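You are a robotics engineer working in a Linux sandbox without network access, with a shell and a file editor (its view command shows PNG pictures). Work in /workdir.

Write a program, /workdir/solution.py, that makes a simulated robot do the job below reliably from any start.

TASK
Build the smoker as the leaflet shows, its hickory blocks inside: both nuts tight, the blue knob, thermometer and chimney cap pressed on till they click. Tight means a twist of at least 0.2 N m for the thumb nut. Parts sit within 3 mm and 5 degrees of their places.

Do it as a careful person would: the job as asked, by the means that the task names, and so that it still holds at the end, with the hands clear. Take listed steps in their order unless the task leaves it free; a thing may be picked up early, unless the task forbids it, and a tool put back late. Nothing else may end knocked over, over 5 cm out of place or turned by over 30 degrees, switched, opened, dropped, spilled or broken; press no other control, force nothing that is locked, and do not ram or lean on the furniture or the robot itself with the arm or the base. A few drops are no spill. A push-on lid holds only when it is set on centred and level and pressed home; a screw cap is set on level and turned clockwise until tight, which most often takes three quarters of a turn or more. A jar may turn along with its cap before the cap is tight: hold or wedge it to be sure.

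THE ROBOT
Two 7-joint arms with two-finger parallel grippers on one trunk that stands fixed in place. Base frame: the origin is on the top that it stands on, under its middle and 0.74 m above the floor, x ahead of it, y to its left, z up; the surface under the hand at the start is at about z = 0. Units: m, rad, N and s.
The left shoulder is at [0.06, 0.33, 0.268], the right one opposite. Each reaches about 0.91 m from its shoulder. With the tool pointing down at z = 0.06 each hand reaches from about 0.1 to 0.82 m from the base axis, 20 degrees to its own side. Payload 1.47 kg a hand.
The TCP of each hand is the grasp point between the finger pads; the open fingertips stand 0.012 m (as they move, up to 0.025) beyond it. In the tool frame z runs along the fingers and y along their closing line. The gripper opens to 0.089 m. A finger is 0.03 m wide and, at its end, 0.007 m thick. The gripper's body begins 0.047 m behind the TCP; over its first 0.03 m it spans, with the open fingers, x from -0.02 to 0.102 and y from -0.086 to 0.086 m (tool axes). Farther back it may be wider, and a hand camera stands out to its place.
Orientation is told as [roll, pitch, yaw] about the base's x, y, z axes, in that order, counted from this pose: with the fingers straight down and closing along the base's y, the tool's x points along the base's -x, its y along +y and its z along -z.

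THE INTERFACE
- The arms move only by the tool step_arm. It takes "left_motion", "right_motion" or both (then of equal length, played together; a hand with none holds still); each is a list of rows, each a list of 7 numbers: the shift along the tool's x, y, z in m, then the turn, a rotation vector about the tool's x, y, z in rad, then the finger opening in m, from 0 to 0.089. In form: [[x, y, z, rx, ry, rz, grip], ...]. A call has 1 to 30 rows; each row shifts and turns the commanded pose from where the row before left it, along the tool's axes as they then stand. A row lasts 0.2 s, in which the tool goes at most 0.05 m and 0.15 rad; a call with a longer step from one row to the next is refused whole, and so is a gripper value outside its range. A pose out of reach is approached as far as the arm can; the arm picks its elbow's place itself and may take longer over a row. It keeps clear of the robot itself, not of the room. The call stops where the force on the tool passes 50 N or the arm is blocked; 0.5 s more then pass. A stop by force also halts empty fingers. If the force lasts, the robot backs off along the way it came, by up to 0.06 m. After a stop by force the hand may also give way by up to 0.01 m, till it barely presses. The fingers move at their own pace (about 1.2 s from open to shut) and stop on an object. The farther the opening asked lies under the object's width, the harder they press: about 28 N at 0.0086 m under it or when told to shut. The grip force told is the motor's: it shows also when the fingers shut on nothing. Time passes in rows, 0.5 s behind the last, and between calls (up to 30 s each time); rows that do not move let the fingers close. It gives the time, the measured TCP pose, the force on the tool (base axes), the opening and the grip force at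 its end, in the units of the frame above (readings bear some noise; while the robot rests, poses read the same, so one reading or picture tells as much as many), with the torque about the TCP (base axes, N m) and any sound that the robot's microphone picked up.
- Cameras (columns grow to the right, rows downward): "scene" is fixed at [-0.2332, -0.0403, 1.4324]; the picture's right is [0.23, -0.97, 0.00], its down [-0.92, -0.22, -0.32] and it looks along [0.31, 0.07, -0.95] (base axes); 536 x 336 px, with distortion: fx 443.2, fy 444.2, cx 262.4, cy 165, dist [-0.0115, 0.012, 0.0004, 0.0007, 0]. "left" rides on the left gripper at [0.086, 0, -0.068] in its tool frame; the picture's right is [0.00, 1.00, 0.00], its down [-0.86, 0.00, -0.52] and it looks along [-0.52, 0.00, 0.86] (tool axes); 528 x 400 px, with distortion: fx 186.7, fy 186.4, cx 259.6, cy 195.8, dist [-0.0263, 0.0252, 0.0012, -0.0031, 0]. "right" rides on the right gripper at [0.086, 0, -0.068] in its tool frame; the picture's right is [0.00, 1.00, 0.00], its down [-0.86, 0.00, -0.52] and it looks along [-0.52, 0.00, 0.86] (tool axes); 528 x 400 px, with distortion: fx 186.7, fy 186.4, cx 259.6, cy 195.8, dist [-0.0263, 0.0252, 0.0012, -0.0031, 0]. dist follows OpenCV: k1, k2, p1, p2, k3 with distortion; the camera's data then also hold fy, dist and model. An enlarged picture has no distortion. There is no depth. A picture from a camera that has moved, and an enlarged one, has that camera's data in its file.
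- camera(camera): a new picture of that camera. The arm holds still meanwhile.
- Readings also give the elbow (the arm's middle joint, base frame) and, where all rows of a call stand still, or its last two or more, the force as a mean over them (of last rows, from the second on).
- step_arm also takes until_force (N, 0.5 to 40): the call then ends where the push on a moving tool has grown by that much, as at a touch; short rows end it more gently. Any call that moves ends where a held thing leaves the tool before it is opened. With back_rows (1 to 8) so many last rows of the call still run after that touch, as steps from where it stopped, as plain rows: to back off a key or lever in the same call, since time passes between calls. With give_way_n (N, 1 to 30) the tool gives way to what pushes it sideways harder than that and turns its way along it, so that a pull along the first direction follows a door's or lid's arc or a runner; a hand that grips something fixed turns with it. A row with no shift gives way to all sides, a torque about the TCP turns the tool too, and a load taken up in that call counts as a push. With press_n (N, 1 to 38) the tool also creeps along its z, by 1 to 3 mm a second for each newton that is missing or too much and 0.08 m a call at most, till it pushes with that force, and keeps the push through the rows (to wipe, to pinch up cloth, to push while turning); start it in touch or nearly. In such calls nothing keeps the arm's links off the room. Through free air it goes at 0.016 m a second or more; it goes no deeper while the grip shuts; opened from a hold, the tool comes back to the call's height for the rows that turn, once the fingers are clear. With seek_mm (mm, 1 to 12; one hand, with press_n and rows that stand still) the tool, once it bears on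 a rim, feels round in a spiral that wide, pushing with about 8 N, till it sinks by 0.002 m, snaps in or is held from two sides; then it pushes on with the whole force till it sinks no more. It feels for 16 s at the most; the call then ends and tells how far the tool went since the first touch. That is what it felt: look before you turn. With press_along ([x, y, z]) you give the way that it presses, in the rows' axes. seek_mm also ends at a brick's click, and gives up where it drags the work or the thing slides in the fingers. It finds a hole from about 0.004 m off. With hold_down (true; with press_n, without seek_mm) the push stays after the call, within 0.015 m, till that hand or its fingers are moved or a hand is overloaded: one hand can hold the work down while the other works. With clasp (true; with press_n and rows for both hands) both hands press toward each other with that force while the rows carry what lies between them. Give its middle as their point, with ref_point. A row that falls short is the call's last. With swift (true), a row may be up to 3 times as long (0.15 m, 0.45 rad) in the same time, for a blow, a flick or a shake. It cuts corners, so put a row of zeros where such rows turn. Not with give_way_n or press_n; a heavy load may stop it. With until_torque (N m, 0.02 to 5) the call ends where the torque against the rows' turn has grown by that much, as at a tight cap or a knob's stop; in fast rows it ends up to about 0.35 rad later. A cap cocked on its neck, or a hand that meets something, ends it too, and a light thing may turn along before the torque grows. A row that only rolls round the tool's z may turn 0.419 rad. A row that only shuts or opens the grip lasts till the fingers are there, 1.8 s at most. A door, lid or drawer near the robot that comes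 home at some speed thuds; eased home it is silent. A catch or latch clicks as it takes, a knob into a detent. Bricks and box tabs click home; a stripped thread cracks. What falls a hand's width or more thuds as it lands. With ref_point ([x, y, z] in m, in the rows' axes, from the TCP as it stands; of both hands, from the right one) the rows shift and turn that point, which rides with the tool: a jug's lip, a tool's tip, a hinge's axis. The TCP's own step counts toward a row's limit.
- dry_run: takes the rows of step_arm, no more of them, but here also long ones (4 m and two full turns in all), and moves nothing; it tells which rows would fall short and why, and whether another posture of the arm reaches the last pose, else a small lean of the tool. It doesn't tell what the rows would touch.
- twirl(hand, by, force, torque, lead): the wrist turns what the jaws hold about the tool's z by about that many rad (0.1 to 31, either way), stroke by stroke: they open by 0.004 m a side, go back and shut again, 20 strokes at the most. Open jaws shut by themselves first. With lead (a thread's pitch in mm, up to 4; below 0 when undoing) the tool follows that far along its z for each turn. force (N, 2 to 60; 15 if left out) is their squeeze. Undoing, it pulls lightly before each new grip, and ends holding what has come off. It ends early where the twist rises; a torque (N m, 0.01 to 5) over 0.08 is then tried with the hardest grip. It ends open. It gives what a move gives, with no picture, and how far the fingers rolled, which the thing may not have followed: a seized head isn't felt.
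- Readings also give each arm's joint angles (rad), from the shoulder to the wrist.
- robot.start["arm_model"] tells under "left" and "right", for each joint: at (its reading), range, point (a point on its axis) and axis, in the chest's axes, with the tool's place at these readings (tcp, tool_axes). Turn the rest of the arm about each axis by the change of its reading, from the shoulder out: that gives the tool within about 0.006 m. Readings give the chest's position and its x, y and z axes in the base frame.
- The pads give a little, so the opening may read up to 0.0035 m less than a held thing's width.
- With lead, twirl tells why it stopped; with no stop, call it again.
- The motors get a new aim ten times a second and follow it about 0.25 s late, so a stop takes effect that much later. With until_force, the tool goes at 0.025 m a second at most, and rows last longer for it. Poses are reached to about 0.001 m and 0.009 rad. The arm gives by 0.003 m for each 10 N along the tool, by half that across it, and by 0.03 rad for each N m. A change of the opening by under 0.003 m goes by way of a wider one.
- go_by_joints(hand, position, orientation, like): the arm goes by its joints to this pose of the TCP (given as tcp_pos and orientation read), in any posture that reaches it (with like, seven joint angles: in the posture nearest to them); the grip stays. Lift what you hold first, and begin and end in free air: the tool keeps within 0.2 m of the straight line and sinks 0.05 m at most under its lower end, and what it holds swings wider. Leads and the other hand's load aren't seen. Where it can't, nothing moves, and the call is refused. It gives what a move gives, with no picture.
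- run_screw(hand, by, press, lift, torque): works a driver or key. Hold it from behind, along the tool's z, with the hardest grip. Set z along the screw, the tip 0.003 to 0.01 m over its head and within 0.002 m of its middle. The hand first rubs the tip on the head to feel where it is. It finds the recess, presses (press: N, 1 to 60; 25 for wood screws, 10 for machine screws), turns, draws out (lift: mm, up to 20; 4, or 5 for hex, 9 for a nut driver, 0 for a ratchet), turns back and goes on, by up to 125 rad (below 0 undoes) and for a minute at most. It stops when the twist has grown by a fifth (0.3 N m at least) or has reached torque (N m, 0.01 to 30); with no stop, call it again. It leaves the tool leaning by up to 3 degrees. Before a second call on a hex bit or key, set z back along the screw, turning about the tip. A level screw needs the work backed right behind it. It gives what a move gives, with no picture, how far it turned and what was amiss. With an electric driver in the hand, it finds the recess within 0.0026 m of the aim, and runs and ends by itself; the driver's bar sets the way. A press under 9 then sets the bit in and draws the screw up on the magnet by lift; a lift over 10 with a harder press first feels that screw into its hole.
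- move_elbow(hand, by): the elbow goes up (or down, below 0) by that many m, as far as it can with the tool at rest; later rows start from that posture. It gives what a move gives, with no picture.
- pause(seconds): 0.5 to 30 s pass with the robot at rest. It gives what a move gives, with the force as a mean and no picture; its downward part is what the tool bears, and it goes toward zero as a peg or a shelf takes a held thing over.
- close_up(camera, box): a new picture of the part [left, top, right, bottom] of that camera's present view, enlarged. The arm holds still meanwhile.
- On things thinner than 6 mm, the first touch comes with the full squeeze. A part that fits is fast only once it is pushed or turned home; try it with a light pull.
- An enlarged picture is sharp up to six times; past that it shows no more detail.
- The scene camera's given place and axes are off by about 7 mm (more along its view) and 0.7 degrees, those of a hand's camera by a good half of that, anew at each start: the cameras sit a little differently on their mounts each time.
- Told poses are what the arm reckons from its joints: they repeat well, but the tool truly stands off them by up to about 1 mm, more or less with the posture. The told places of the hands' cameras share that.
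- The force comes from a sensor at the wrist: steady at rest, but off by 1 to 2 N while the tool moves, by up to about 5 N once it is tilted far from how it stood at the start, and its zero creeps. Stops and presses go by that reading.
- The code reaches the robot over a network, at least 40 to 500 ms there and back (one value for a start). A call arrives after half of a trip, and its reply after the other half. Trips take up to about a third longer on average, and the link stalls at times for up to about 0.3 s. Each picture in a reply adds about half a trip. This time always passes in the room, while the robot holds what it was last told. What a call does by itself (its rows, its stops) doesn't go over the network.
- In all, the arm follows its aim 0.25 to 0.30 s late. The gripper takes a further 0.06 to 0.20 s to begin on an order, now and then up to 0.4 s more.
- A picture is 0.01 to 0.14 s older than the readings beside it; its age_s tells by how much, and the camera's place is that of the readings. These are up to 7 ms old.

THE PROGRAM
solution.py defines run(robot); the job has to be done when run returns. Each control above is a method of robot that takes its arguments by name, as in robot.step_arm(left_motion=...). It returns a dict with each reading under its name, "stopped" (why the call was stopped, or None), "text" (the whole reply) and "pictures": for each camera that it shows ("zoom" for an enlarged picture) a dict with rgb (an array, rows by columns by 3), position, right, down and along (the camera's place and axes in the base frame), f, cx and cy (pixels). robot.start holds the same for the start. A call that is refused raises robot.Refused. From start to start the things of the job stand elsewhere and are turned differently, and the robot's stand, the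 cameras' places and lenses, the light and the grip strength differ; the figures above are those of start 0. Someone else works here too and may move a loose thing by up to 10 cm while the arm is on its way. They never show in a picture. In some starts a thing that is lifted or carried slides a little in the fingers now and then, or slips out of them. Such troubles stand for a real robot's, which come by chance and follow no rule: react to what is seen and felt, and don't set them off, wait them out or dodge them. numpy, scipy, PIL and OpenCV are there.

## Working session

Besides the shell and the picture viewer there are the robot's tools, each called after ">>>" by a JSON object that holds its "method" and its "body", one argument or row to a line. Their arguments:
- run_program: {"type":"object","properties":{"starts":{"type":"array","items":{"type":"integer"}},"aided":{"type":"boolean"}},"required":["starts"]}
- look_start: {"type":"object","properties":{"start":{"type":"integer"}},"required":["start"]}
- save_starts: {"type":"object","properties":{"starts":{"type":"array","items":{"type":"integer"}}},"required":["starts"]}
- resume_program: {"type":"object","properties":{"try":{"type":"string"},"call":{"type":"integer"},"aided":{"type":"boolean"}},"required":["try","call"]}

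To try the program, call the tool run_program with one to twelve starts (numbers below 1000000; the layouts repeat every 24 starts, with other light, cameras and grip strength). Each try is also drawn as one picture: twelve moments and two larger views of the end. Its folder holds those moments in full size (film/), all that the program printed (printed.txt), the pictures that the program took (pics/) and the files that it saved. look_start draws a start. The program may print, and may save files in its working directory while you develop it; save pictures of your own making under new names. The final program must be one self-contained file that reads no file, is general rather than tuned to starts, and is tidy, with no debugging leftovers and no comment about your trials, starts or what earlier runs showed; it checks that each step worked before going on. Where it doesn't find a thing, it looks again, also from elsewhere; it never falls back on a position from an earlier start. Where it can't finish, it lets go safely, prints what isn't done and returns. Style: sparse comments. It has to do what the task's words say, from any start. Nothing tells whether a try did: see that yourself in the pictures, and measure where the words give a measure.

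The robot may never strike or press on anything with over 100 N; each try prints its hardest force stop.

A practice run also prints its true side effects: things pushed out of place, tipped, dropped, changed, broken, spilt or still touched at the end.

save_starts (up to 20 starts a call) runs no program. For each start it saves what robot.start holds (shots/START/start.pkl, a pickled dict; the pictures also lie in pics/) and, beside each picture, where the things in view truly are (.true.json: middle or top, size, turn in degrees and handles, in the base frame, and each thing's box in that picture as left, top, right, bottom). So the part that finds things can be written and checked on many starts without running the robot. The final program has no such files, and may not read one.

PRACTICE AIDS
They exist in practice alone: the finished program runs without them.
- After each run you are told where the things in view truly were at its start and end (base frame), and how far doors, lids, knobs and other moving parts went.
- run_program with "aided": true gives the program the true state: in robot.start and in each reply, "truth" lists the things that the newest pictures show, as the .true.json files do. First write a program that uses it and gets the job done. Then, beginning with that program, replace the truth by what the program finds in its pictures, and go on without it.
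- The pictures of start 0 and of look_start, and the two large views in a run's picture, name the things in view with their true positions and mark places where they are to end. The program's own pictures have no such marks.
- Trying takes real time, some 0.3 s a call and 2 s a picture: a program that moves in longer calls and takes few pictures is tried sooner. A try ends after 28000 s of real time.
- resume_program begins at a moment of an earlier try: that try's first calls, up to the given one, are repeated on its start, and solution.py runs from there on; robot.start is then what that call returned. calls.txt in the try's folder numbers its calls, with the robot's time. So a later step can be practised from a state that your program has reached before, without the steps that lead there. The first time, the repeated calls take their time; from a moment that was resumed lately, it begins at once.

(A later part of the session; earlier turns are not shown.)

```bash
cd /workdir && sed -n 1,620p src/h_job.py
```

```text
# ---------------------------------------------------------------- the job

# Camera stations: x, y towards the arm's own side, and the lean that turns the view forward.
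NEAR_STATIONS = [(0.5, 0.08, 0.26), (0.22, 0.08, 0), (0.38, 0.04, 0), (0.38, 0.24, 0), (0.5, 0.27, 0.26),
                 (0.5, 0.45, 0.26), (0.36, 0.45, 0)]
FAR_STATIONS = [(0.18, 0.62, 0), (0.36, 0.7, 0), (0.48, 0.8, 0.26), (0.5, 0.63, 0.26)]
TABLE_BOUNDS = np.array([[-0.07, -0.9], [0.7, 0.9]])
KIT_SPREAD = 0.55
FREE_SPREAD = 0.85
TALLEST = 0.08
TIGHT = 0.3
PITCH = 1.25


class Job:
    def __init__(self, robot):
        self.robot = robot
        self.arms = [Arm(robot, "right"), Arm(robot, "left")]
        self.table = Table(self.arms)

    def able_arms(self):
        return [arm for arm in self.arms if arm.calibrated] or self.arms

    # ---- moving about

    def way_up(self, arm, T, level):
        """The pose at this level that the tool reaches from T: straight up, or aslant if that has more room."""
        def hindrance(top):
            line, q = np.linspace(T, top, 4 + int(rise / 0.02))[1:], chain.solve(top)
            leeway = -1 if q is None else min(chain.off_other_arm(q) / 3, *map(chain.off_pillars, line))
            gap = self.table.gaps(np.vstack([apply(on, points) for on in line]), arm.load, 0.03).min()
            return max(1 - leeway / 0.012, 0) ** 2 + (1 - gap / 0.03) ** 3 + 5 * (gap < MM)

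        chain, points, rise = arm.chain, arm.bulk(), max(level - T[2, 3], 0)
        away = T[:2, 3] - np.copysign(chain.shoulder[:2], [1, T[1, 3]])
        options = [(hindrance(raised(T, rise)) - 0.5, raised(T, rise))]
        if options[0][0] > 0:
            aslant = backed(T, rise / max(-T[2, 2], 0.4)), pose(*0.4 * rise * away / norm(away), rise) @ T
            options += [(hindrance(top), top) for top in aslant]
        return cheapest(options)[1]

    def crowding(self, arm, q, points):
        """From 0, where the arm has all the room it needs in this posture, to 1 and more where it has none."""
        chain, T = arm.chain, arm.chain.forward(q)[0]
        points = np.vstack([apply(T, points), chain.underside(q)])
        room = min(0.03 + self.table.over_hills(points).min() / 2, 0.015 + chain.off_pillars(T),
                   0.012 + chain.off_other_arm(q) / 3, gaps_to(self.table.fixtures, points, 0.03, MARGIN).min())
        gap = gaps_to(self.table.solids(arm.load), points, 0.032).min()
        return 0.5 * (1 - room / 0.03) ** 3 + 2.5 * (1 - gap / 0.032) ** 3

    def route(self, arm, goal):
        """The lowest way over everything: poses to go through by the joints, and the postures on the way."""
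        chain, points = arm.chain, arm.bulk()
        best, lowest = (np.inf, None, None), max(min(arm.aim[2, 3], goal[2, 3]), TALLEST + points[:, 2].max())
        for level in np.arange(min(lowest, 0.38), 0.39, 0.025):
            a, b = (self.way_up(arm, T, level) for T in (arm.aim, goal))
            poses = [a, chain.eased(a), chain.eased(b), b]
            postures = [chain.solve(T) for T in poses]
            if level <= arm.aim[2, 3] or (postures[0] is None and best[1] is None):
                postures[0] = arm.q
            for chosen in ((0, 3), (0, 1, 3), (0, 2, 3), (0, 1, 2, 3)):
                stops = [postures[k] for k in chosen]
                if any(q is None for q in stops):
                    continue
                path = np.vstack([np.linspace(p, q, 4 + int(norm(q - p) / 0.1)) for p, q in zip(stops, stops[1:])])
                crowding = sum(self.crowding(arm, q, points) for q in path)
                best = cheapest([best, (crowding + level + 0.07 * len(chosen), [poses[k] for k in chosen], path)])
                if crowding < 0.07:
                    break
            if best[0] < level + 0.165:
                break
        if best[1] is None:
            raise Trouble("a pose is out of reach")
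        log_route(self, arm, best, points)  #D
        return best[1:]

    def make_way(self, idle, bones):
        def room(q):
            return norm(idle.chain.bones(q)[:, None] - bones).min()

        if room(idle.q) > 0.22:
            return
        limit = max([0.5] + [idle.outward * thing.T[1, 3] + FREE_SPREAD for thing in self.table.smoker[:1]])
        rests = []
        for bearing in np.radians([0, 18, 36, 54, 72, 90]):
            for radius in (0.4, 0.35, 0.48):
                T = pose(*idle.chain.shoulder[:2], 0.32, idle.outward * bearing) @ pose(radius, yaw=PI) @ DOWN
                camera = apply(T, MOUNT[:3, 3])
                if camera[0] < 0.56 and idle.outward * camera[1] < limit:
                    rests.append((min(room(idle.chain.solve(T)), 0.27) - 0.01 * bearing, T))
        for gain, T in sorted(rests, key=lambda rest: -rest[0])[:3]:
            log("make way", idle.side, room(idle.q), gain, T[:3, 3])  #D
            if gain <= room(idle.q) or self.reaches(idle, T, ask=False):
                return

    def travel(self, arm, goal, ask=True):
        arm.setbacks.append(goal)
        poses, path = self.route(arm, goal)
        if poses[0][2, 3] > arm.aim[2, 3] + MM:
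            self.rise(arm, poses[0])
        if ask:
            self.make_way(self.arms[arm is self.arms[0]], np.vstack([arm.chain.bones(q) for q in path[1:]]))
        for T in poses[1:]:
            self.went(arm, arm.hop(T))
        if goal[2, 3] < arm.aim[2, 3] - MM:
            self.went(arm, arm.glide(goal))
        arm.setbacks.pop()

    def rise(self, arm, T, pace=0.025):
        self.went(arm, arm.glide(T, pace) or arm.stopped == SHORT and arm.T[2, 3] > T[2, 3] - 0.02)

    def reaches(self, arm, goal, ask=True):
        try:
            self.travel(arm, goal, ask)
        except Trouble:
            log("not reached", arm.side, goal[:3, 3], arm.stopped)  #D
            return False
        return True

    def went(self, arm, arrived=True):
        if arm.load and not arm.holds():
            raise Trouble(f"the {arm.load.kind.name} slipped out of the fingers")
        if not arrived:
            arm.setbacks.append(arm.T)
            raise Trouble(f"the {arm.side} arm was stopped: {arm.stopped}")

    def over(self, arm, goal):
        """The tool's pose with the load over its goal, and both clear of everything."""
        T, points = raised(goal @ inv(arm.hold), 0.025), arm.bulk()
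        for _ in range(30):
            if self.table.gaps(apply(T, points), arm.load, 0.02).min() >= 0.02:
                break
            T = raised(T, 5 * MM)
        return T

    # ---- finding the parts

    def glance(self, arm, stations, height=0.38):
        views = []
        for x, y, lean in stations:
            T = pose(x, y * arm.outward, height, PI) @ twist([0, 0, 0, 0, lean, 0]) @ DOWN @ pose(*-MOUNT[:3, 3])
            if arm.chain.off_pillars(T) > 0.01 and self.reaches(arm, T):
                views.append(arm.view([108, 0, 412, 230], self.table.fixtures))
        return views

    def by_the_kit(self, arm, stations):
        middle = [thing.T[1, 3] for thing in self.table.smoker[:1]]
        return [s for s in stations if any(abs(s[1] * arm.outward - y) < KIT_SPREAD for y in middle)]

    def search(self, views, kinds, bounds=TABLE_BOUNDS):
        chart = Chart(views, *bounds)
        sightings = [sighting for kind in kinds for sighting in chart.sightings(kind)]
        self.table.map_out(views)
        self.table.enter(sightings)
        self.table.map_out([])
        log_search(self, sightings)  #D

    def calibrate(self, arm, survey):
        """Finds how the arm's camera truly sits, from pictures of a large part taken all round."""
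        shoulder = arm.chain.shoulder[:2]
        for thing in sorted(self.table.smoker + self.table.loose, key=lambda thing: (
                abs(norm(thing.T[:2, 3] - shoulder) - 0.4) + 0.1 * (thing.kind is not FIREBOX))):
            bearing = np.arctan2(*(thing.T[:2, 3] - shoulder)[::-1])
            views, points = [], apply(thing.T, thing.shape.points)
            for turn, aside, z in ((-2.3, 0.06, 0.22), (-0.8, -0.03, 0.13), (0.8, 0.06, 0.22), (2.3, -0.03, 0.13)):
                if self.reaches(arm, pose(*thing.T[:2, 3], z, bearing + turn + PI) @ pose(0, aside) @ DOWN):
                    views.append(arm.view_of(points, self.table.fixtures, 15 * MM))
            if len(views) < 3:
                continue
            distant = [view for view in survey if view.shows(points).mean() > 0.8]
            correction, T, borne = max(
                (calibrate(thing.shape, T, views + distant, inv(MOUNT) @ pose(z=z * MM) @ MOUNT)
                 for T in both_ways(thing.kind, thing.T) for z in range(-12, 13, 4)),
                key=lambda trial: trial[2][:len(views)].sum())
            log("calibration", arm.side, thing.kind.name, untwist(correction) / MM, untwist(T) / MM, borne[:len(views)])  #D
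            if borne[:len(views)].mean() > 0.56 and borne[:len(views)].min() > 0.45:
                arm.correct_camera(correction)
                thing.T = arm.shift @ T
                for view in survey:
                    view.T = arm.shift @ view.T @ correction
                return

    def explore(self):
        views = {}
        for arm in self.arms:
            views[arm] = self.glance(arm, NEAR_STATIONS)
            arm.wood = wood_tone(views[arm])
            for view in views[arm]:
                view.wood = arm.wood
        self.search(sum(views.values(), []), [FIREBOX, BODY, LID, DRIP_PAN, WOOD_PAN])
        for arm in self.arms:
            views[arm] += self.glance(arm, self.by_the_kit(arm, FAR_STATIONS))
            self.calibrate(arm, views[arm])
        self.table.loose, self.table.smoker = [], []
        self.search(sum(views.values(), []), KIT)
        log_explored(self, sum(views.values(), []))  #D
        for aside in (0.06, -0.05):
            if self.table.missing():
                self.search_anew(aside)
        if not self.table.smoker:
            raise Trouble("no firebox was found")

    def search_anew(self, aside, fallen=None):
        views = []
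        for arm in self.arms:
            stations = [(x - aside / 2, y - abs(aside), lean) for x, y, lean in NEAR_STATIONS] + FAR_STATIONS
            views += self.glance(arm, self.by_the_kit(arm, stations) or stations[:3], 0.35)
        log_views(views)  #D
        self.search(views, [kind for kind in KIT if kind is not fallen])
        if fallen:
            self.search_fallen(fallen, views, TABLE_BOUNDS)

    def views_around(self, T):
        """Pictures of the table around a place, first by the arm that is better placed."""
        x, y = T[:2, 3]
        for arm in sorted(self.arms, key=lambda arm: abs(norm(T[:2, 3] - arm.chain.shoulder[:2]) - 0.3)):
            stations = [(min(x + dx, 0.5), (y + dy) * arm.outward, 0.26 * (x + dx > 0.5))
                        for dx, dy in ((0.14, -0.07), (0.04, 0), (0.14, 0.07))]
            views = self.glance(arm, self.by_the_kit(arm, stations), 0.35)
            log_views(views)  #D
            yield views

    def search_near(self, thing, fell):
        """Looks for a loose part around the place where it was last."""
        kinds = {other.kind for other in [thing, *self.table.loose] if apart(other.T, thing.T) < 0.25}
        bounds = np.clip(thing.T[:2, 3] + [[-0.25], [0.25]], *TABLE_BOUNDS)
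        for views in self.views_around(thing.T):
            self.search(views, [kind for kind in KIT if kind in kinds and not (fell and kind is thing.kind)], bounds)
            if thing.kind not in self.table.missing() or self.search_fallen(thing.kind, views, bounds):
                return

    def search_fallen(self, kind, views, bounds):
        guesses = self.table.fallen(kind, views, *bounds)
        for _ in range(3):
            near = [guess for guess in guesses if norm(guess.middle() - guesses[0].middle()) < 0.025]
            if near and self.look_closely(near[0], [guess.T for guess in near[:8]], views):
                self.table.loose.append(near[0])
                return True
            guesses = [guess for guess in guesses if guess not in near]
        return False

    def look_closely(self, thing, guesses, distant=()):
        """Tries these poses of a part against pictures from three sides; tells whether one of them holds."""
        kind, shape, thing.T, views = thing.kind, thing.shape, guesses[0], []
        arm, stations = viewpoints(self.table, self.able_arms(), thing)
        points, blinds = apply(thing.T, shape.points), self.table.fixtures + self.table.solids(thing)
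        for _ in range(5):
            if stations and len(views) < 3 and self.reaches(arm, stations[0]):
                views.append(arm.view_of(points, blinds, 15 * MM))
            stations = [T for T in stations if apart(T @ MOUNT, stations[0] @ MOUNT) > 0.11]
        views, about = views or distant, pose(*thing.middle())
        guesses = guesses + [about @ pose(yaw=PI) @ inv(about) @ T for T in guesses if abs(T[2, 2]) < 0.5]
        fits = [settle(shape, slide(shape, T, views, 7 * MM, 0.2), views, ASKEW, blurs=blurs)
                for T in guesses for blurs in (BLURS, (4, 2, *BLURS))]
        T = max(fits, key=lambda T: evidence(shape, T, views) * (1 if tilt_of(T) < 0.6 else 0.9))
        on_table = abs(T[2, 3]) + tilt_of(T) * kind.radius < 3 * MM
        log_close(thing, fits, T, views)  #D
        thing.T = levelled(T, 0) if on_table else T
        borne, doubt = borne_out(shape, T, views), min(off_hue(kind, T, views), MIRROR_DOUBT if kind in SHINY else 3)
        return borne.sum() / max(np.count_nonzero(borne), 1) - 0.3 * doubt > 0.52

    def search_smoker(self):
        """Looks for the whole smoker around the place where it was last."""
        top = [part for part in self.table.smoker if part.kind in (FIREBOX, BODY, LID)][-1]
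        whole = self.table.whole(top)
        for views in self.views_around(top.T):
            found = Chart(views, top.T[:2, 3] - 0.25, top.T[:2, 3] + 0.25, top.T[2, 3]).candidates(top.kind, 4)
            found = [T @ pose(yaw=PI * (T[:2, 0] @ top.T[:2, 0] < 0)) for _, T in found]
            found = [settle(whole, slide(whole, T, views, 5 * MM, 0.03), views, LYING) for T in found]
            T = max(found, key=lambda T: support(whole, T, views))
            log("smoker search", untwist(inv(top.T) @ T) / MM, support(whole, T, views), support(top.shape, T, views))  #D
            if support(top.shape, T, views) > 0.42:
                return self.table.move_smoker(T @ inv(top.T))

    def measure(self, arm, thing, reach):
        """The part's pose in a new picture, and how well the picture bears it out."""
        shape, others = thing.shape, self.table.solids(thing)
        views = [arm.view_of(apply(thing.T, shape.points), self.table.fixtures + others, reach + 4 * MM)]
        T = slide(shape, thing.T, views, reach, 0.05)
        starts = [thing.T, T] + [T @ aside for aside in WALL_ASIDE if thing.kind.large]
        freedom = ASKEW if thing.kind in (BODY, LID) else LYING
        T = max((settle(shape, start, views, freedom, blurs=BLURS) for start in starts),
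                key=lambda fit: support(shape, fit, views) - 8 * apart(fit, thing.T))
        log_fit("measure", thing, T, views)  #D
        return T, support(shape, T, views), views

    def measure_smoker(self, arm, base, earlier=()):
        """Finds the smoker as a whole, and then this part of it, in a new picture and in earlier ones that agree."""
        firebox = self.table.smoker[0]
        whole = self.table.whole(firebox)
        blinds = self.table.fixtures + [(thing.shape, thing.T) for thing in self.table.loose]
        view = arm.view_of(apply(base.T, base.shape.points), blinds, max(0.085 - base.kind.radius, 0.01))
        fits = []
        for views, reach in (([*earlier, view], 0), ([view], 25 * MM)):
            T = slide(whole, firebox.T, views, reach, 0.15) if reach else firebox.T
            move = settle(whole, slide(whole, T, views, 8 * MM, 0.05), views, LYING, blurs=(1, 0.5)) @ inv(firebox.T)
            others = [(part.shape, move @ part.T) for part in self.table.smoker if part is not base]
            T = slide(base.shape, move @ base.T, views, 3.5 * MM, 0.015, others)
            T = settle(base.shape, T, views, LYING, others, (0.5, 0.25, 0.15))
            fits.append((support(base.shape, T, [view], others) - 2 * reach, T, move))
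            if fits[0][0] > 0.55:
                break
        borne, T, move = max(fits, key=lambda fit: fit[0])
        log_fit("smoker", base, T, views, borne, untwist(T)[[0, 1, 5]] / MM)  #D
        if borne < 0.4:
            raise SmokerMoved("the smoker is not where it was")
        self.table.move_smoker(move)
        base.T = T
        return view

    def inspect(self, carry, base):
        """Looks at the smoker with the empty hand, for a large part will hide much of it."""
        arm, tool = carry.arm, at_height(carry.target @ carry.tool, base.T[2, 3] + base.shape.top() + 0.11)
        centred = pose(*base.T[:2, 3], tool[2, 3], yaw_of(tool @ DOWN)) @ pose(0.025) @ DOWN
        self.travel(arm, tool if arm.chain.solve(raised(centred, 0.02)) is None else centred)
        arm.fingers(WIDEST)
        return self.measure_smoker(arm, base)

    def measure_load(self, arm, blocked=False):
        """Finds how the part sits in the fingers, and later whether it has slid or swung in them."""
        thing, shape = arm.load, arm.load.shape
        points = apply(arm.load_pose(), shape.points)
        views = [arm.view_of(np.vstack([points, points - [0, 0, 8 * MM]]), self.table.solids(thing))]
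        thing.T = T = arm.load_pose()
        if sum(len(traces.points) for traces in trace(views, shape, T, MM)) < 20:
            return
        if arm.evidence is None:
            across = np.vstack([np.c_[MM * arm.T[:3, :2].T, np.zeros((2, 3))], LYING[2] / 2])
            T = fit = settle(shape, T, views, across, blurs=BLURS)
            arm.evidence = evidence(shape, T, views)
        else:
            fit = slipped(thing, arm.T @ pose(z=0.012), views)
            slid, still = evidence(shape, fit, views), evidence(shape, T, views)
            moved = norm(apply(fit, shape.points) - apply(T, shape.points)).max()
            margin = 1.2 if blocked and thing.kind.large else 1.65
            if moved > 2.2 * MM and slid > max(margin * still, 0.4 * arm.evidence):
                log("SLID", untwist(inv(T) @ fit) / MM, arm.evidence, still, slid)  #D
                T = fit
        log_fit("load", thing, fit, views, "y", (inv(arm.T) @ T)[1, 3] / MM)  #D
        if support(shape, fit, views) < (0.33 if thing.kind.large else 0.5):
            raise Trouble(f"the {thing.kind.name} does not sit right in the fingers")
        thing.T, arm.hold = T, inv(arm.T) @ T

    # ---- handling the parts

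    def pick(self, carry, thing):
        arm, thing.T = carry.arm, carry.source
        arm.setbacks.append(thing.T @ carry.tool)
        if not self.reaches(arm, backed(thing.T @ carry.tool, 0.07)):
            raise Replan(f"the {arm.side} hand did not get to the {thing.kind.name}")
        arm.fingers(carry.widen(self.table, thing, thing.T))
        T, borne, views = self.measure(arm, thing, 8 * MM)
        if borne - 0.1 * min(off_colour(thing.kind, T, views), 3) < 0.42:
            raise Trouble(f"the {thing.kind.name} is not where it was")
        if (inv(T) @ right_way_round(thing.kind, T, views))[0, 0] < 0:
            thing.T = T @ pose(yaw=PI)
            raise Replan(f"the {thing.kind.name} lies the other way round")
        thing.T = carry.source = T
        near, tool = backed(T @ carry.tool, 0.045), T @ carry.tool
        if not arm.can_glide(near, tool):
            raise Replan(f"the {arm.side} hand cannot take the {thing.kind.name} this way")
        self.went(arm, arm.glide(near))
        self.went(arm, arm.glide(tool, until_force=8))
        arm.fingers(0)
        log("gripped", arm.width / MM, arm.force)  #D
        if not arm.holds():
            raise Trouble(f"the fingers missed the {thing.kind.name}")
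        arm.load, arm.hold, arm.evidence = thing, inv(arm.T) @ T, None
        self.measure_load(arm)
        arm.setbacks.pop()
        self.rise(arm, self.way_up(arm, arm.aim, arm.aim[2, 3] + 0.03), 0.015)
        drop_hook(self, arm)  #D

    def hover(self, arm, goal):
        """Brings the load over its goal so that the camera sees both."""
        back = 0.04 * (arm.load.kind is LID)
        self.travel(arm, self.over(arm, goal) @ pose(-1.5 * back, 0, -back))
        self.measure_load(arm)

    def lower(self, arm, goal, force=5, beyond=5 * MM, pace=2.5 * MM):
        """Lowers the load till it bears; gives its height over the goal."""
        arm.glide(raised(goal @ inv(arm.hold), -beyond), pace, until_force=force)
        log("touch", force, untwist(inv(goal) @ arm.load_pose()) / MM, arm.force, said(arm))  #D
        self.went(arm)
        return arm.load_pose()[2, 3] - goal[2, 3]

    def insert(self, arm, goal, step):
        """Lowers the load into its seat, feeling for the way in if it bears on a rim; tells whether it is in."""
        seat, last = goal, np.inf
        for _ in range(3):
            blocked = self.lower(arm, goal) > step.caught
            if blocked or step.kind.large:
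                self.measure_load(arm, blocked)
            T = arm.load_pose()
            if "snap" in arm.heard or step.holds(T, seat):
                return True
            if T[2, 3] > last - 1.5 * MM or tilt_of(T) * step.kind.radius > 5 * MM or apart(T, goal) > 2.5 * MM:
                break
            last = T[2, 3]
            if step.kind.large:
                arm.jiggle()
            else:
                arm.seek()
            log("seek", untwist(inv(goal) @ arm.load_pose()) / MM, arm.force, said(arm))  #D
            self.went(arm)
            goal = at_height(arm.aim @ arm.hold, goal[2, 3])
        return False

    def click(self, arm, goal):
        for force in (8, 16, 26):
            if "snap" not in arm.heard:
                self.lower(arm, at_height(arm.aim @ arm.hold, goal[2, 3]), force, (3 + force / 3) * MM, 5 * MM)
        arm.glide(at_height(arm.aim, (goal @ inv(arm.hold))[2, 3]))
        return "snap" in arm.heard

    def tighten(self, arm):
        """Runs the nut down its stud and tells whether it is tight; one that jams or spins is turned off again."""
        centred = levelled(arm.load_pose(), arm.load_pose()[2, 3]) @ arm.carry.tool @ pose(0, -arm.hold[1, 3])
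        if norm(untwist(inv(centred) @ arm.T) * [1, 1, 0.5, 0.04, 0.04, 0]) > 1.5 * MM:
            log("recentre", untwist(inv(centred) @ arm.T) / MM)  #D
            arm.fingers(arm.carry.opening)
            arm.glide(centred)
        for rounds in range(1, 6):
            arm.twirl(15, torque=TIGHT, lead=PITCH)
            log("twirl", arm.T[:3, 3] / MM, arm.force, said(arm))  #D
            if "torque asked for" in arm.text:
                break
        if 1 < rounds < 5:
            return True
        for _ in range(min(rounds, 3)):
            arm.twirl(-15, lead=-PITCH)
        arm.fingers(0)
        self.went(arm)
        return False

    def fasten(self, arm, goal, step):
        if step.fastening == "click":
            return self.click(arm, goal)
        return step.fastening != "thread" or self.tighten(arm)

    def let_go(self, arm):
        thing, arm.load = arm.load, None
        thing.T = arm.load_pose()
        # Opened wide, the fingers can wedge between the bars of a grate.
        wide = 0 if thing.kind is GRATE else arm.carry.widen(self.table, thing, thing.T)
        arm.fingers(max(wide, arm.width + 3.3 * MM))

    def release(self, arm):
        self.let_go(arm)
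        arm.glide(raised(arm.aim, 0.07))

    def fit(self, carry, thing, base, step):
        """Takes the part, seats it, and makes it fast or looks whether it lies right."""
        arm, place = carry.arm, inv(base.T) @ carry.target
        earlier = [self.inspect(carry, base)] if thing.kind.large else []
        self.pick(carry, thing)
        arm.setbacks.append(carry.target @ carry.tool)
        for attempt in range(3):
            self.hover(arm, base.T @ place)
            self.measure_smoker(arm, base, earlier if attempt < 2 else [])
            if attempt == 0: base.T = base.T @ pose(*OPT.get('off', (0, 0)))  #D
            goal, arm.heard = base.T @ place, ""
            above = self.over(arm, goal)
            if norm(untwist(inv(above) @ goal @ carry.tool)[3:]) > 0.35:
                break
            self.went(arm, arm.glide(above))
            drop_hook(self, arm, True)  #D
            if self.insert(arm, goal, step) and self.fasten(arm, goal, step):
                self.release(arm)
                if step.fastening:
                    return
                thing.T = levelled(thing.T, goal[2, 3])
                T, borne, _ = self.measure(arm, thing, 3 * MM)
                if borne > 0.5 and apart(T, thing.T) < 3.5 * MM and step.holds(T, goal):
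                    return
                raise Trouble(f"the {thing.kind.name} may not lie right")
            self.went(arm, arm.glide(at_height(arm.aim, above[2, 3]), pace=0.01))
        raise Trouble(f"the {thing.kind.name} does not go into its place")

    def relay(self, carry, thing):
        arm, goal = carry.arm, carry.target
        self.pick(carry, thing)
        self.hover(arm, goal)
        self.went(arm, arm.glide(self.over(arm, goal)))
        self.went(arm, self.lower(arm, goal) < 7 * MM)
        self.release(arm)
        thing.T = goal

    def unload(self, arm):
        """Frees the hand; what it still holds goes back to where it was taken."""
        if arm.load and arm.holds():
            tool = arm.carry.source @ arm.carry.tool
            if apart(tool, arm.aim) > 3 * MM and not self.reaches(arm, raised(tool, 0.06)):
                tool = at_height(arm.aim, tool[2, 3])
            if arm.holds():
                arm.glide(tool, until_force=5)
        if arm.load:
            self.let_go(arm)
        else:
            arm.fingers(max(arm.carry.opening, arm.width + 5 * MM))
        if self.table.gaps(apply(arm.T, arm.bulk())).min() < 0.02:
            arm.glide(backed(arm.aim, 0.05))

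    def recover(self, thing, seat, step, fell):
        """Finds a part again; tells whether it lies in its seat and needs no more."""
        self.table.loose.remove(thing)
        last = thing.T
        if fell and apart(last, seat) < 0.03:
            if self.look_closely(thing, [levelled(last, seat[2, 3] + rise * MM) for rise in (0, 6, 12, 20)]):
                self.table.loose.append(thing)
                return step.holds(thing.T, seat) and not step.fastening
        self.search_near(Thing(thing.kind, last), fell)
        return False

    def next_part(self, kind, base):
        for aside in (0.03, -0.05, 0.06):
            if not any(thing.kind is kind for thing in self.table.loose):
                self.search_anew(aside, kind)
        things = [thing for thing in self.table.loose if thing.kind is kind]
        if not things:
            raise Trouble(f"no {kind.name} was found")
        return min(things, key=lambda thing: apart(thing.T, base.T) - thing.tipped())

    def attempt(self, thing, base, step):
        """Moves the part on, to its seat if that can be done; tells whether it is fitted."""
        carry, direct = plan(self.table, self.able_arms(), thing, base.T @ step.seat, step.fastening == "thread")
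        if not carry:
            print(f"no hand can get at the {thing.kind.name} as it seems to lie")
            return self.recover(thing, base.T @ step.seat, step, True)
        log_plan(self, thing, carry, direct)  #D
        arm, fell = carry.arm, thing.tipped()
        arm.carry, arm.hold = carry, None
        try:
            if direct:
                self.fit(carry, thing, base, step)
                return True
            self.relay(carry, thing)
            if not fell:
                return False
        except Replan as trouble:
            print(trouble)
            log("TROUBLE", trouble, said(arm), arm.T[:3, 3] / MM)  #D
            return False
        except Trouble as trouble:
            print(trouble)
            log("TROUBLE", trouble, said(arm), arm.T[:3, 3] / MM)  #D
            fell = fell or arm.hold is not None or len(arm.setbacks) > 1
            self.unload(arm)
            if isinstance(trouble, SmokerMoved):
                self.search_smoker()
        return self.recover(thing, base.T @ step.seat, step, fell)

    def mount(self, step):
        base = next(thing for thing in self.table.smoker if thing.kind is step.base)
        for arm in self.arms:
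            arm.setbacks.clear()
        for _ in range(14):
            thing = self.next_part(step.kind, base)
            if self.attempt(thing, base, step):
                thing.T = base.T @ step.seat
                self.table.loose.remove(thing)
                self.table.smoker.append(thing)
                return
        raise Trouble(f"the {step.kind.name} could not be fitted")

    def withdraw(self):
        for arm in self.arms:
            if arm.load:
                self.unload(arm)
            if arm.aim[2, 3] < 0.3:
                arm.glide(at_height(arm.aim, 0.3))


def run(robot):
    job = Job(robot)
    job = start_hook(job)  #D
    try:
        job.explore()
        for step in STEPS:
            if STEPS.index(step) < len(job.table.smoker) - 1: continue  #D
            step_hook(job)  #D
            job.mount(step)
        print("The smoker is built.")
        log("BUILT")  #D
    except (Trouble, robot.Refused) as trouble:
        left = STEPS[max(len(job.table.smoker) - 1, 0):]
        print(f"Stopped: {trouble}. Not fitted: {', '.join(step.kind.name for step in left)}.")
        log("GAVE UP", trouble)  #D
    job.withdraw()
```

```bash
cd /workdir && cat src/g_table.py src/c_parts.py
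```

```text
# ---------------------------------------------------------------- what stands where

OVERHANG = 0.015
MARGIN = 0.015


def gaps_to(solids, points, enough, margin=0):
    gaps = np.full(len(points), enough)
    for shape, T in solids:
        near = norm(points[:, :2] - T[:2, 3]) < shape.reach() + enough + margin
        near &= points[:, 2] < T[2, 3] + shape.top() + enough + margin
        if near.any():
            gaps[near] = np.minimum(gaps[near], shape.gaps(apply(inv(T), points[near])) - margin)
    return gaps


class Table:
    """The parts, the robot's own pillars, and hills that stand in for everything that is not bare table."""

    LOW, HIGH, CELL = np.array([-0.12, -0.96]), np.array([0.78, 0.96]), 6 * MM

    def __init__(self, arms):
        self.fixtures = [MAST] + [(PILLAR, pose(*arm.chain.shoulder[:2])) for arm in arms]
        self.loose, self.smoker = [], []
        cells = np.indices(np.rint((self.HIGH - self.LOW) / self.CELL).astype(int))
        self.spots = self.LOW + (np.moveaxis(cells, 0, -1) + 0.5) * self.CELL
        self.hills = np.where(self.spots[..., 0] > 0.62, 0.3, 0.1)
        self.bare, self.inland = np.zeros(self.hills.shape, bool), np.zeros(self.hills.shape)

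    def solids(self, but=None):
        return [(thing.shape, thing.T) for thing in self.loose + self.smoker if thing is not but]

    def whole(self, base):
        """The shape of the smoker as far as it is built, in the frame of one of its parts."""
        whole = Shape()
        for part in self.smoker:
            whole.add(part.shape, apply(inv(base.T), part.T[:3, 3]))
        return whole

    def move_smoker(self, move):
        for part in self.smoker:
            part.T = move @ part.T

    def missing(self):
        known = [thing.kind for thing in self.loose + self.smoker]
        return [kind for kind in KIT if known.count(kind) < kind.count]

    def bears(self, thing):
        """Whether the thing lies on the table, with bare top on most sides."""
        turn = np.arange(16) * PI / 8
        around = thing.middle() * [1, 1, 0] + (thing.kind.radius + 0.015) * np.c_[np.cos(turn), np.sin(turn), 0 * turn]
        return (self.inland[self.cells(around)] > -0.035).mean() > 0.6

    def enter(self, sightings):
        """Takes in the surest sightings; a sure one replaces what was thought to lie there."""
        fresh = []
        for score, new in 2 * sorted(sightings, key=lambda sighting: -sighting[0]):
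            if score < 0.76 or not self.bears(new) or any(new.meets(other) for other in fresh + self.smoker):
                continue
            others = [old for old in self.loose if not new.meets(old)]
            wanted = sum(other.kind is new.kind for other in others + self.smoker) < new.kind.count
            if wanted and (score > 1 or others == self.loose):
                self.loose = others
                (self.smoker if new.kind is FIREBOX else self.loose).append(new)
                fresh.append(new)

    def fallen(self, kind, views, low, high):
        """How a fallen part may lie in these bounds, on the table or on another part; the likeliest first."""
        def vacant(places):
            gaps = self.gaps(places + [0, 0, 6 * MM])
            return (gaps > 3.5 * MM) & np.where(places[:, 2] > 0, gaps < 9 * MM, self.inland[self.cells(places)] > 0)

        views = [view.beyond(self.solids()) for view in views]
        charts = [Chart(views, low, high, 0, vacant)]
        for part in self.loose + self.smoker:
            place, radius = part.T[:2, 3], part.kind.radius
            if part.kind.large and (np.clip(place, low, high) == place).all():
                floor = part.T[2, 3] + np.median(part.kind.face[:, 2])
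                charts.append(Chart(views, place - radius, place + radius, floor, vacant))
        found = [sighting for chart in charts for rest in kind.rests() for sighting in chart.sightings(kind, rest)]
        log_fallen(found)  #D
        return [new for score, new in sorted(found, key=lambda sighting: -sighting[0]) if score > 0.55]

    def map_out(self, views):
        points, size = np.c_[self.spots.reshape(-1, 2), np.zeros(self.hills.size)], self.hills.shape
        for view in views:
            wooden = view.wooden(points.reshape(*size, 3)) & view.shows(points).reshape(size)
            self.bare |= ndimage.binary_opening(wooden, np.ones((3, 3)))
        for shape, T in self.solids() + self.fixtures:
            self.bare |= ndimage.binary_fill_holes(shape.gaps(apply(inv(T), points)).reshape(size) < 15 * MM)
        patches, _ = ndimage.label(ndimage.median_filter(self.bare, 3))
        top = patches == np.argmax(np.bincount(patches.ravel())[1:]) + 1
        self.inland = (ndimage.distance_transform_edt(top) - ndimage.distance_transform_edt(~top)) * self.CELL
        depth = ndimage.distance_transform_edt(self.inland < OVERHANG, sampling=(1, 2.5)) * self.CELL
        self.hills = np.where(depth > 0, np.clip(0.02 + 2 * depth, 0.06, 0.3), 0)

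    def cells(self, points):
        cells = ((points[:, :2] - self.LOW) / self.CELL).astype(int)
        return tuple(np.clip(cells, 0, np.array(self.hills.shape) - 1).T)

    def over_hills(self, points):
        hills = self.hills[self.cells(points)]
        return np.where(hills > 0, points[:, 2] - hills, 1)

    def gaps(self, points, but=None, enough=0.05):
        """Each point's distance from the parts, and from the margin that the robot keeps around itself."""
        return np.minimum(gaps_to(self.solids(but), points, enough), gaps_to(self.fixtures, points, enough, MARGIN))

    def hidden(self, thing, T, eye):
        """The share of a part at this pose that other things hide from an eye."""
        points = apply(T, thing.shape.points[::5])
        hidden = np.zeros(len(points), bool)
        for shape, place in self.solids(thing) + self.fixtures:
            if apart(place, T) < shape.reach() + 0.12:
                hidden |= shape.hides(apply(inv(place), points), apply(inv(place), eye), MM)
        return hidden.mean()

    def free_spots(self, thing):
        spots = self.spots[::5, ::5][self.inland[::5, ::5] > thing.kind.radius + 0.05]
        room = thing.kind.radius + 0.025
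        outside = [norm(spots - part.T[:2, 3]) > 0.06 for part in self.loose if part.kind is BODY and part is not thing]
        return spots[np.all([self.gaps(np.c_[spots, np.zeros(len(spots))], thing, room) >= room, *outside], 0)]


class Carry:
    """Who takes a part how, from which of its like poses to which."""

    def __init__(self, arm, grip, lean):
        self.arm, self.grip, self.lean, self.tool = arm, grip, lean, grip.tool(lean)
        self.cost = grip.cost + abs(lean) * 3 + lean ** 2 * 12
        self.opening = grip.width + 5 * MM
        self.source = self.target = None

    def strain(self, table, thing, T):
        """How awkward it is to have the hand on the part at this pose."""
        tool, chain = T @ self.tool, self.arm.chain
        q = chain.solve(tool)
        if q is None or chain.solve(backed(raised(tool, 0.03), 0.07)) is None:
            return np.inf
        hand = gripper(round(self.opening / MM))[1]
        points = apply(tool, hand)
        room = min(chain.off_other_arm(q), *(4 * chain.off_pillars(backed(tool, back)) for back in (0, 0.03, 0.07)))
        if room < -0.015 or points[hand[:, 2] < -0.03, 2].min() < 6 * MM:
            return np.inf
        if tool[2, 2] > -0.99:
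            points = np.vstack([points, *(apply(backed(tool, back), hand) for back in (0.035, 0.07))])
        gap = table.gaps(points, thing, 12 * MM).min() / MM
        into_hills = -table.over_hills(np.vstack([points, chain.underside(q)])).min()
        setbacks = sum(2 + 10 / (1 + norm(untwist(inv(failed) @ tool) * np.repeat([150, 8], 3)))
                       for failed in self.arm.setbacks if apart(failed, tool) < 0.07)
        hidden = table.hidden(thing, T, apply(tool, MOUNT[:3, 3]))
        return (setbacks + 8 * hidden ** 2 + (12 - gap) ** 2 / 30 + 8 * max(1.5 - gap, 0) + 0.1 * abs(q[6])
                + np.clip(into_hills / 0.01, 0, 20) + 8 * max(0.25 - chain.room(q), 0)
                + 30 * max(0.07 - room, 0) + 300 * max(0.016 - room, 0))

    def widen(self, table, thing, T):
        """Chooses the opening: as wide as the neighbours of the part allow."""
        for spare in (10, 8, 6, 4.5):
            self.opening = self.grip.width + spare * MM
            if table.gaps(apply(T @ self.tool, gripper(round(self.opening / MM))[1]), thing).min() > 2 * MM:
                break
        return self.opening

    def easiest(self, table, thing, T, turns=None):
        return cheapest((self.strain(table, thing, T @ turn), T @ turn) for turn in turns or thing.kind.turns)


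TOO_HARD = 60
ALL_ROUND = [pose(yaw=yaw) for yaw in np.arange(12) * PI / 6]


def handy_spots(table, thing, arms):
    def trouble(spot):
        stretch = sum(abs(norm(spot - arm.chain.shoulder[:2]) - 0.4) for arm in arms)
        astray = max(0.25 - spot[0], 0) + max(abs(spot[1] - table.smoker[0].T[1, 3]) - 0.3, 0)
        return stretch + 0.3 * norm(spot - thing.T[:2, 3]) + 2 * astray

    return sorted(table.free_spots(thing), key=trouble)


def plan(table, arms, thing, seat, upright):
    """The easiest carry to the seat, or else to a free spot from which the seat can be reached; and which it is."""
    if thing.tipped():
        return plan_righting(table, arms, thing), False
    picks, places, best = [], [], (TOO_HARD, None)
    for lean in np.radians([0, 10, -10, 20, -20, 30, -30, 40, -40, 50, -50]):
        for carry in (Carry(arm, grip, lean) for arm in arms for grip in thing.kind.grips):
            if carry.cost > best[0]:
                continue
            pick, carry.source = carry.easiest(table, thing, thing.T)
            place, carry.target = (np.inf, None) if upright and lean else carry.easiest(table, thing, seat)
            picks.append((carry.cost + pick, carry))
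            places.append((carry.cost + place, carry))
            best = cheapest([best, (carry.cost + pick + place, carry)])
    (pick, first), (place, second) = cheapest(picks), cheapest(places)
    relay = (np.inf, None)
    if pick + place + 4 < best[0]:
        for spot in handy_spots(table, thing, (first.arm, second.arm))[:40:2]:
            down, T = first.easiest(table, thing, pose(*spot), ALL_ROUND)
            relay = cheapest([relay, (down + second.easiest(table, thing, T)[0], T)])
            if relay[0] < 3:
                break
    if pick + place + max(relay[0], 4) >= best[0]:
        return best[1], True
    first.target = relay[1]
    return first, False


def plan_righting(table, arms, thing):
    """A carry that takes a tipped part with the hand leaning one way, and sets it down leaning the other way."""
    skin, middle, top = thing.shape.skin(), thing.middle(), thing.T[:3, 2]
    floor, picks = max(apply(thing.T, skin)[:, 2].min() + 2 * MM, middle[2] - 11 * MM, 2 * MM), []
    for heading in ALL_ROUND if top[2] < -0.97 else [pose(yaw=np.arctan2(top[1], top[0]))]:
        lying = inv(pose(*middle[:2]) @ heading) @ thing.T
        across = np.ptp(apply(lying, skin)[:, 1])
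        width = cheapest((abs(grip.width - across), grip.width) for grip in thing.kind.grips)[1]
        for arm, side, lean in product(arms, (1, -1), (-0.4, 0, 0.2, 0.4, 0.55, 0.7, 0.85)):
            carry = Carry(arm, Grip(width / MM, floor / MM, np.arccos(side)), side * lean)
            carry.tool, carry.source = inv(lying) @ carry.tool, thing.T
            wanted = min(tilt_of(thing.T), 1.3)
            roll = min(wanted, lean + 0.75)
            rolled = twist([0, 0, 0, 0, -roll, 0]) @ raised(lying, -middle[2])
            cost = carry.strain(table, thing, thing.T) + 12 * (wanted - roll) + 4 * abs(lean - 0.4 * roll)
            picks.append((cost, carry, raised(rolled, -apply(rolled, skin)[:, 2].min())))
    best = (TOO_HARD, None, None)
    for cost, carry, rolled in sorted(picks, key=lambda pick: pick[0])[:12]:
        for spot in handy_spots(table, thing, [carry.arm])[:40:4]:
            if best[0] > cost + 2:
                places = (pose(*spot) @ turn @ rolled for turn in ALL_ROUND)
                best = cheapest([best, *((cost + carry.strain(table, thing, T), carry, T) for T in places)])
    _, carry, target = best
    if carry:
        carry.target = target
    return carry


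def viewpoints(table, arms, thing):
    """An arm and poses of its tool, the easiest first, from which its camera sees a part well."""
    over = Grip(30, 55 + 0.5 * thing.kind.radius / MM)
    stand_in, options = Thing(thing.kind, pose(*thing.middle())), []
    for arm, lean, turn in product(arms, (0, 0.45, -0.45, -0.7), ALL_ROUND):
        carry, T = Carry(arm, over, lean), stand_in.T @ turn
        options.append((carry.cost + carry.strain(table, stand_in, T), arm, T @ carry.tool))
    options.sort(key=lambda option: option[0])
    best = options[0][1]
    return best, [T for strain, arm, T in options if arm is best and strain < 15]


# ---------------------------------------------------------------- the kit

def firebox_shape():
    s = Shape().tray(179.6, 124.7, 2.7, 10, 47).walls(176, 122, 7, 10, 40).solid(176, 121, 0, 14.3)
    s.walls(134.6, 64.5, 3.5, 14, 20).rect(134.6, 64.5, 20)
    return s.box(40, 43, 10, 20.3, y=-84).barrel(8, 20, 30, y=-88).barrel(6, 30, 32.5, y=-88).ring(6, 32.5, y=-88)


def pan_shape():
    s = Shape(3).tray(124, 54, 2.8, 0, 18).solid(124, 54, 0, 4)
    for x in (-30.3, 0, 30.3):
        s.solid(2.5, 50, 0, 14, x).line([x - 1.25, -24, 14], [x - 1.25, 24, 14])
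        s.line([x + 1.25, -24, 14], [x + 1.25, 24, 14])
    return s


def body_shape():
    s = Shape().tray(172, 116.8, 2.9, 0, 70)
    for side in (-1, 1):
        s.solid(166, 8, 46, 50, y=side * 51.5).line([-83, side * 47.5, 50], [83, side * 47.5, 50])
        s.solid(12, 111, 15, 18.5, x=side * 77).line([side * 71, -28, 18.5], [side * 71, 28, 18.5])
    return s


def grate_shape():
    s = Shape(3).tray(80, 108, 4, 0, 4).box(4, 31, 4, 24)
    for x in np.arange(-2, 3) * 12.1:
        s.solid(3, 100, 0.5, 2, x).line([x - 1.6, -50, 2], [x - 1.6, 50, 2]).line([x + 1.6, -50, 2], [x + 1.6, 50, 2])
    return s


def lid_shape():
    s = Shape(3).box(180.3, 125.1, 0, 18)
    for x in (-35, 35):
        s.barrel(8, 18, 62, x).barrel(6, 62, 65, x).ring(8, 18, x).ring(6, 65, x)
    s.barrel(21, 18, 29, 64, 36).barrel(17, 29, 33.3, 64, 36).ring(21, 18, 64, 36).ring(14.8, 33.3, 64, 36)
    return s.barrel(8, 18, 25, -60, -36).barrel(6, 25, 27, -60, -36).ring(8, 18, -60, -36)


class Grip:
    """A way to hold a part (mm): its width there, how low the fingertips may come on it, and the hand's place."""

    def __init__(self, width, floor, yaw=0.0, x=0, y=0, cost=0.0):
        self.width, self.cost = width * MM, cost
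        self.T = pose(yaw=yaw) @ pose(x * MM, y * MM, floor * MM)

    def tool(self, lean):
        """The tool's pose on the part, leaning about the closing line; far over, the fingers' low corners grip."""
        rise = 15 * MM * abs(np.sin(lean))
        beyond = (rise - 5 * MM) / np.tan(lean) if rise > 5 * MM else 0
        return self.T @ twist([-beyond, 0, rise, 0, lean, 0]) @ DOWN @ pose(z=-tip_depth(self.width))


class Kind:
    """A kind of part.

    period: the turn that maps it onto itself, 0 if it is round; level: the height of its outline;
    colour: the tones of its top less those of the table.
    """

    def __init__(self, name, count, period, level, colour, shape, *grips):
        self.name, self.count, self.period, self.level = name, count, period, level * MM
        self.colour, self.shape, self.grips = np.array(colour), shape, grips
        self.radius = norm(shape.points[:, :2]).max()
        self.large = self.radius > 0.05
        self.turns = [pose(yaw=yaw) for yaw in np.arange(0, 2 * PI - 0.01, period or PI / 12)]
        grid = np.mgrid[-0.8:0.8:9j, -0.8:0.8:9j].reshape(2, -1).T * shape.points[:, :2].max(0)
        grid = np.vstack([grid, shape.boxes.mean(1)[:, :2]])
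        tops = shape.heights(grid)
        self.face = np.c_[grid, tops][tops > 0]
        self.middle = np.array([0, 0, shape.top() / 2])
        shape.round = not period

    def rests(self):
        """The poses in which the part can come to lie; only upright for those that the hands cannot turn over."""
        rests, skin = [UPRIGHT], self.shape.skin()
        for axis in np.eye(3)[:0 if self.radius > 0.03 else 1 if self.shape.round else 2]:
            poses = [twist([0, 0, 0, *axis * angle]) @ pose(*-self.middle) for angle in np.linspace(0, PI, 91)]
            heights = np.array([-apply(T, skin)[:, 2].min() for T in poses])
            stable = np.flatnonzero(heights == ndimage.minimum_filter1d(heights, 5))
            rests += [raised(poses[k], heights[k]) for k in stable if k and (k < 90 or self not in (BLOCK, SPACER))]
        return rests

    def outline(self, rest):
        """The edges by which the part is sought from above, and their directions."""
        points, tangents = self.shape.points, self.shape.tangents
        chosen = (abs(points[:, 2] - self.level) < 1.5 * MM) & (tangents[:, 2] == 0)
        if rest is not UPRIGHT:
            points, tangents = self.shape.edges_from(apply(inv(rest), [0, 0, 1]))
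            level = np.flatnonzero(abs(tangents @ rest[2, :3]) < 0.8)
            _, spread = np.unique(np.rint(apply(rest, points[level])[:, :2] / (3 * MM)), axis=0, return_index=True)
            chosen = level[spread]
        return apply(rest, points[chosen]), tangents[chosen] @ rest[:3, :3].T


FIREBOX = Kind("firebox", 1, 2 * PI, 47, (-0.52, -0.22, -0.34), firebox_shape())
BODY = Kind("body", 1, PI, 70, (-0.22, 0.48, -0.03), body_shape(),
            Grip(3, 28, PI / 2, y=-84.5), Grip(3, 28, -PI / 2, y=84.5),
            Grip(3, 57.5, 0, y=57, cost=6), Grip(3, 57.5, PI, y=-57, cost=6))
LID = Kind("lid", 1, 2 * PI, 18, (-0.38, 0.74, 0.06), lid_shape(), Grip(78, 22, PI / 2), Grip(78, 22, -PI / 2))
DRIP_PAN = Kind("drip pan", 1, PI, 18, (0.19, -0.21, -0.36),
                Shape(3).tray(162, 56, 2.8, 0, 18).solid(162, 56, 0, 3.8).box(39, 3.6, 3.8, 29), Grip(3.6, 8))
WOOD_PAN = Kind("wood pan", 1, PI, 18, (0.02, -0.24, -0.41), pan_shape(),
                Grip(54, 8), Grip(54, 8, x=40, cost=5), Grip(54, 8, x=-40, cost=5), Grip(2.8, 6, PI / 2, cost=10))
GRATE = Kind("grate", 2, PI, 3, (0.11, -0.18, -0.29), grate_shape(), Grip(4, 7, PI / 2))
BAR = Kind("bar", 1, PI, 12, (-0.2, 0.13, 0.08),
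           Shape(2).box(95.8, 21.6, 0, 12).ring(9.7, 12, -35).ring(9.7, 12, 35),
           Grip(22, 2.5), Grip(22, 2, x=30, cost=8), Grip(22, 2, x=-30, cost=8))
PIPE = Kind("pipe", 1, 0, 55, (-0.17, -0.14, -0.26),
            Shape(2).drum(29, 4, 55).ring(22.4, 55).drum(36, 0, 4), Grip(29, 28), Grip(29, 14, x=10, cost=6))
THERMOMETER = Kind("thermometer", 1, 0, 20, (0.54, -0.23, -0.35),
                   Shape(2).drum(37.3, 9, 20.6).barrel(26, 0, 9).ring(26, 0).ring(8.6, 0),
                   Grip(38, 6), Grip(38, 2.5, x=5, cost=6))
CAP = Kind("cap", 1, 0, 21, (-0.5, -0.25, -0.4),
           Shape(2).drum(42, 19.3, 21.3).drum(32, 7, 19.3).barrel(21, 2, 7).solid(8, 8, 21, 30),
           Grip(42, 10), Grip(42, 2.5, x=7, cost=6))
KNOB = Kind("knob", 1, 0, 20, (-0.17, -0.65, -1.05),
            Shape(2).barrel(25.6, 0, 18).barrel(22, 18, 19.7).ring(25.6, 0).ring(24.4, 19.6).ring(8.6, 0),
            Grip(26, 4))
NUT = Kind("nut", 2, 0, 15, (-0.54, -0.22, -0.39),
           Shape(2).drum(26.4, 4, 15).ring(8.6, 15).barrel(18, 0, 4).ring(18, 0).ring(8.6, 0), Grip(26.3, 3.5))
SPACER = Kind("spacer", 2, 0, 20, (0.11, -0.19, -0.33),
              Shape(2).drum(18, 0, 20.3).ring(9, 20.3).ring(9, 0), Grip(18, 4))
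BLOCK = Kind("block", 4, PI, 27, (-0.02, 0.06, 0.06), Shape(2).box(24, 43.4, 1, 27),
             Grip(44, 16.5), Grip(24, 16.5, PI / 2),
             *(Grip(width, floor, yaw, side * x, cost=5) for side in (-1, 1) for width, floor, yaw, x in (
                 (44, 7, 0, 12), (24, 10, PI / 2, 15), (49.5, 12, 0.5, 4), (49.5, 12, -0.5, 4))))
VENT_TAB = np.array(list(product((-14, -8, 8, 14), (-75, -82, -90, -99), [20.3]))) * MM
KIT = [FIREBOX, BODY, LID, DRIP_PAN, WOOD_PAN, GRATE, BAR, PIPE, THERMOMETER, CAP, KNOB, NUT, SPACER, BLOCK]


class Step:
    """A step of the leaflet: a part, the part that it goes on, its seat there (mm) and how it is made fast.

    caught: a part that comes to rest lower than this over its seat has found its way in.
    """

    def __init__(self, kind, base, x, y, z, fastening=None, caught=2.8):
        self.kind, self.base, self.seat = kind, base, pose(x * MM, y * MM, z * MM)
        self.fastening, self.caught = fastening, caught * MM

    def holds(self, T, seat):
        """Whether a part at this pose is down in its seat, which then keeps it in place."""
        turn = abs(wrap(yaw_of(T) - yaw_of(seat), self.kind.period)) if self.kind.period else 0
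        height = T[2, 3] - seat[2, 3] + 0.5 * tilt_of(T) * self.kind.radius
        return -5 * MM < height < self.caught and apart(T, seat) < 10 * MM and max(turn, tilt_of(T)) < 0.15


STEPS = [
    Step(KNOB, FIREBOX, 0, -88, 20, "click", 7.5),
    Step(WOOD_PAN, FIREBOX, 0, 0, 14),
    *(Step(BLOCK, WOOD_PAN, x, 0, 4) for x in (-45.4, -15.15, 15.15, 45.4)),
    Step(BODY, FIREBOX, 0, 0, 40),
    Step(DRIP_PAN, BODY, 0, 0, 18.5),
    *(Step(GRATE, BODY, x, 0, 50) for x in (-42.25, 42.25)),
    Step(LID, BODY, 0, 0, 63.5),
    *(Step(SPACER, LID, x, 0, 18) for x in (-35, 35)),
    Step(BAR, LID, 0, 0, 38),
    *(Step(NUT, LID, x, 0, 50, "thread", 10.5) for x in (-35, 35)),
    Step(THERMOMETER, LID, -60, -36, 18, "click", 6.2),
    Step(PIPE, LID, 64, 36, 18),
    Step(CAP, PIPE, 0, 0, 48, "click", 5.5),
]
```

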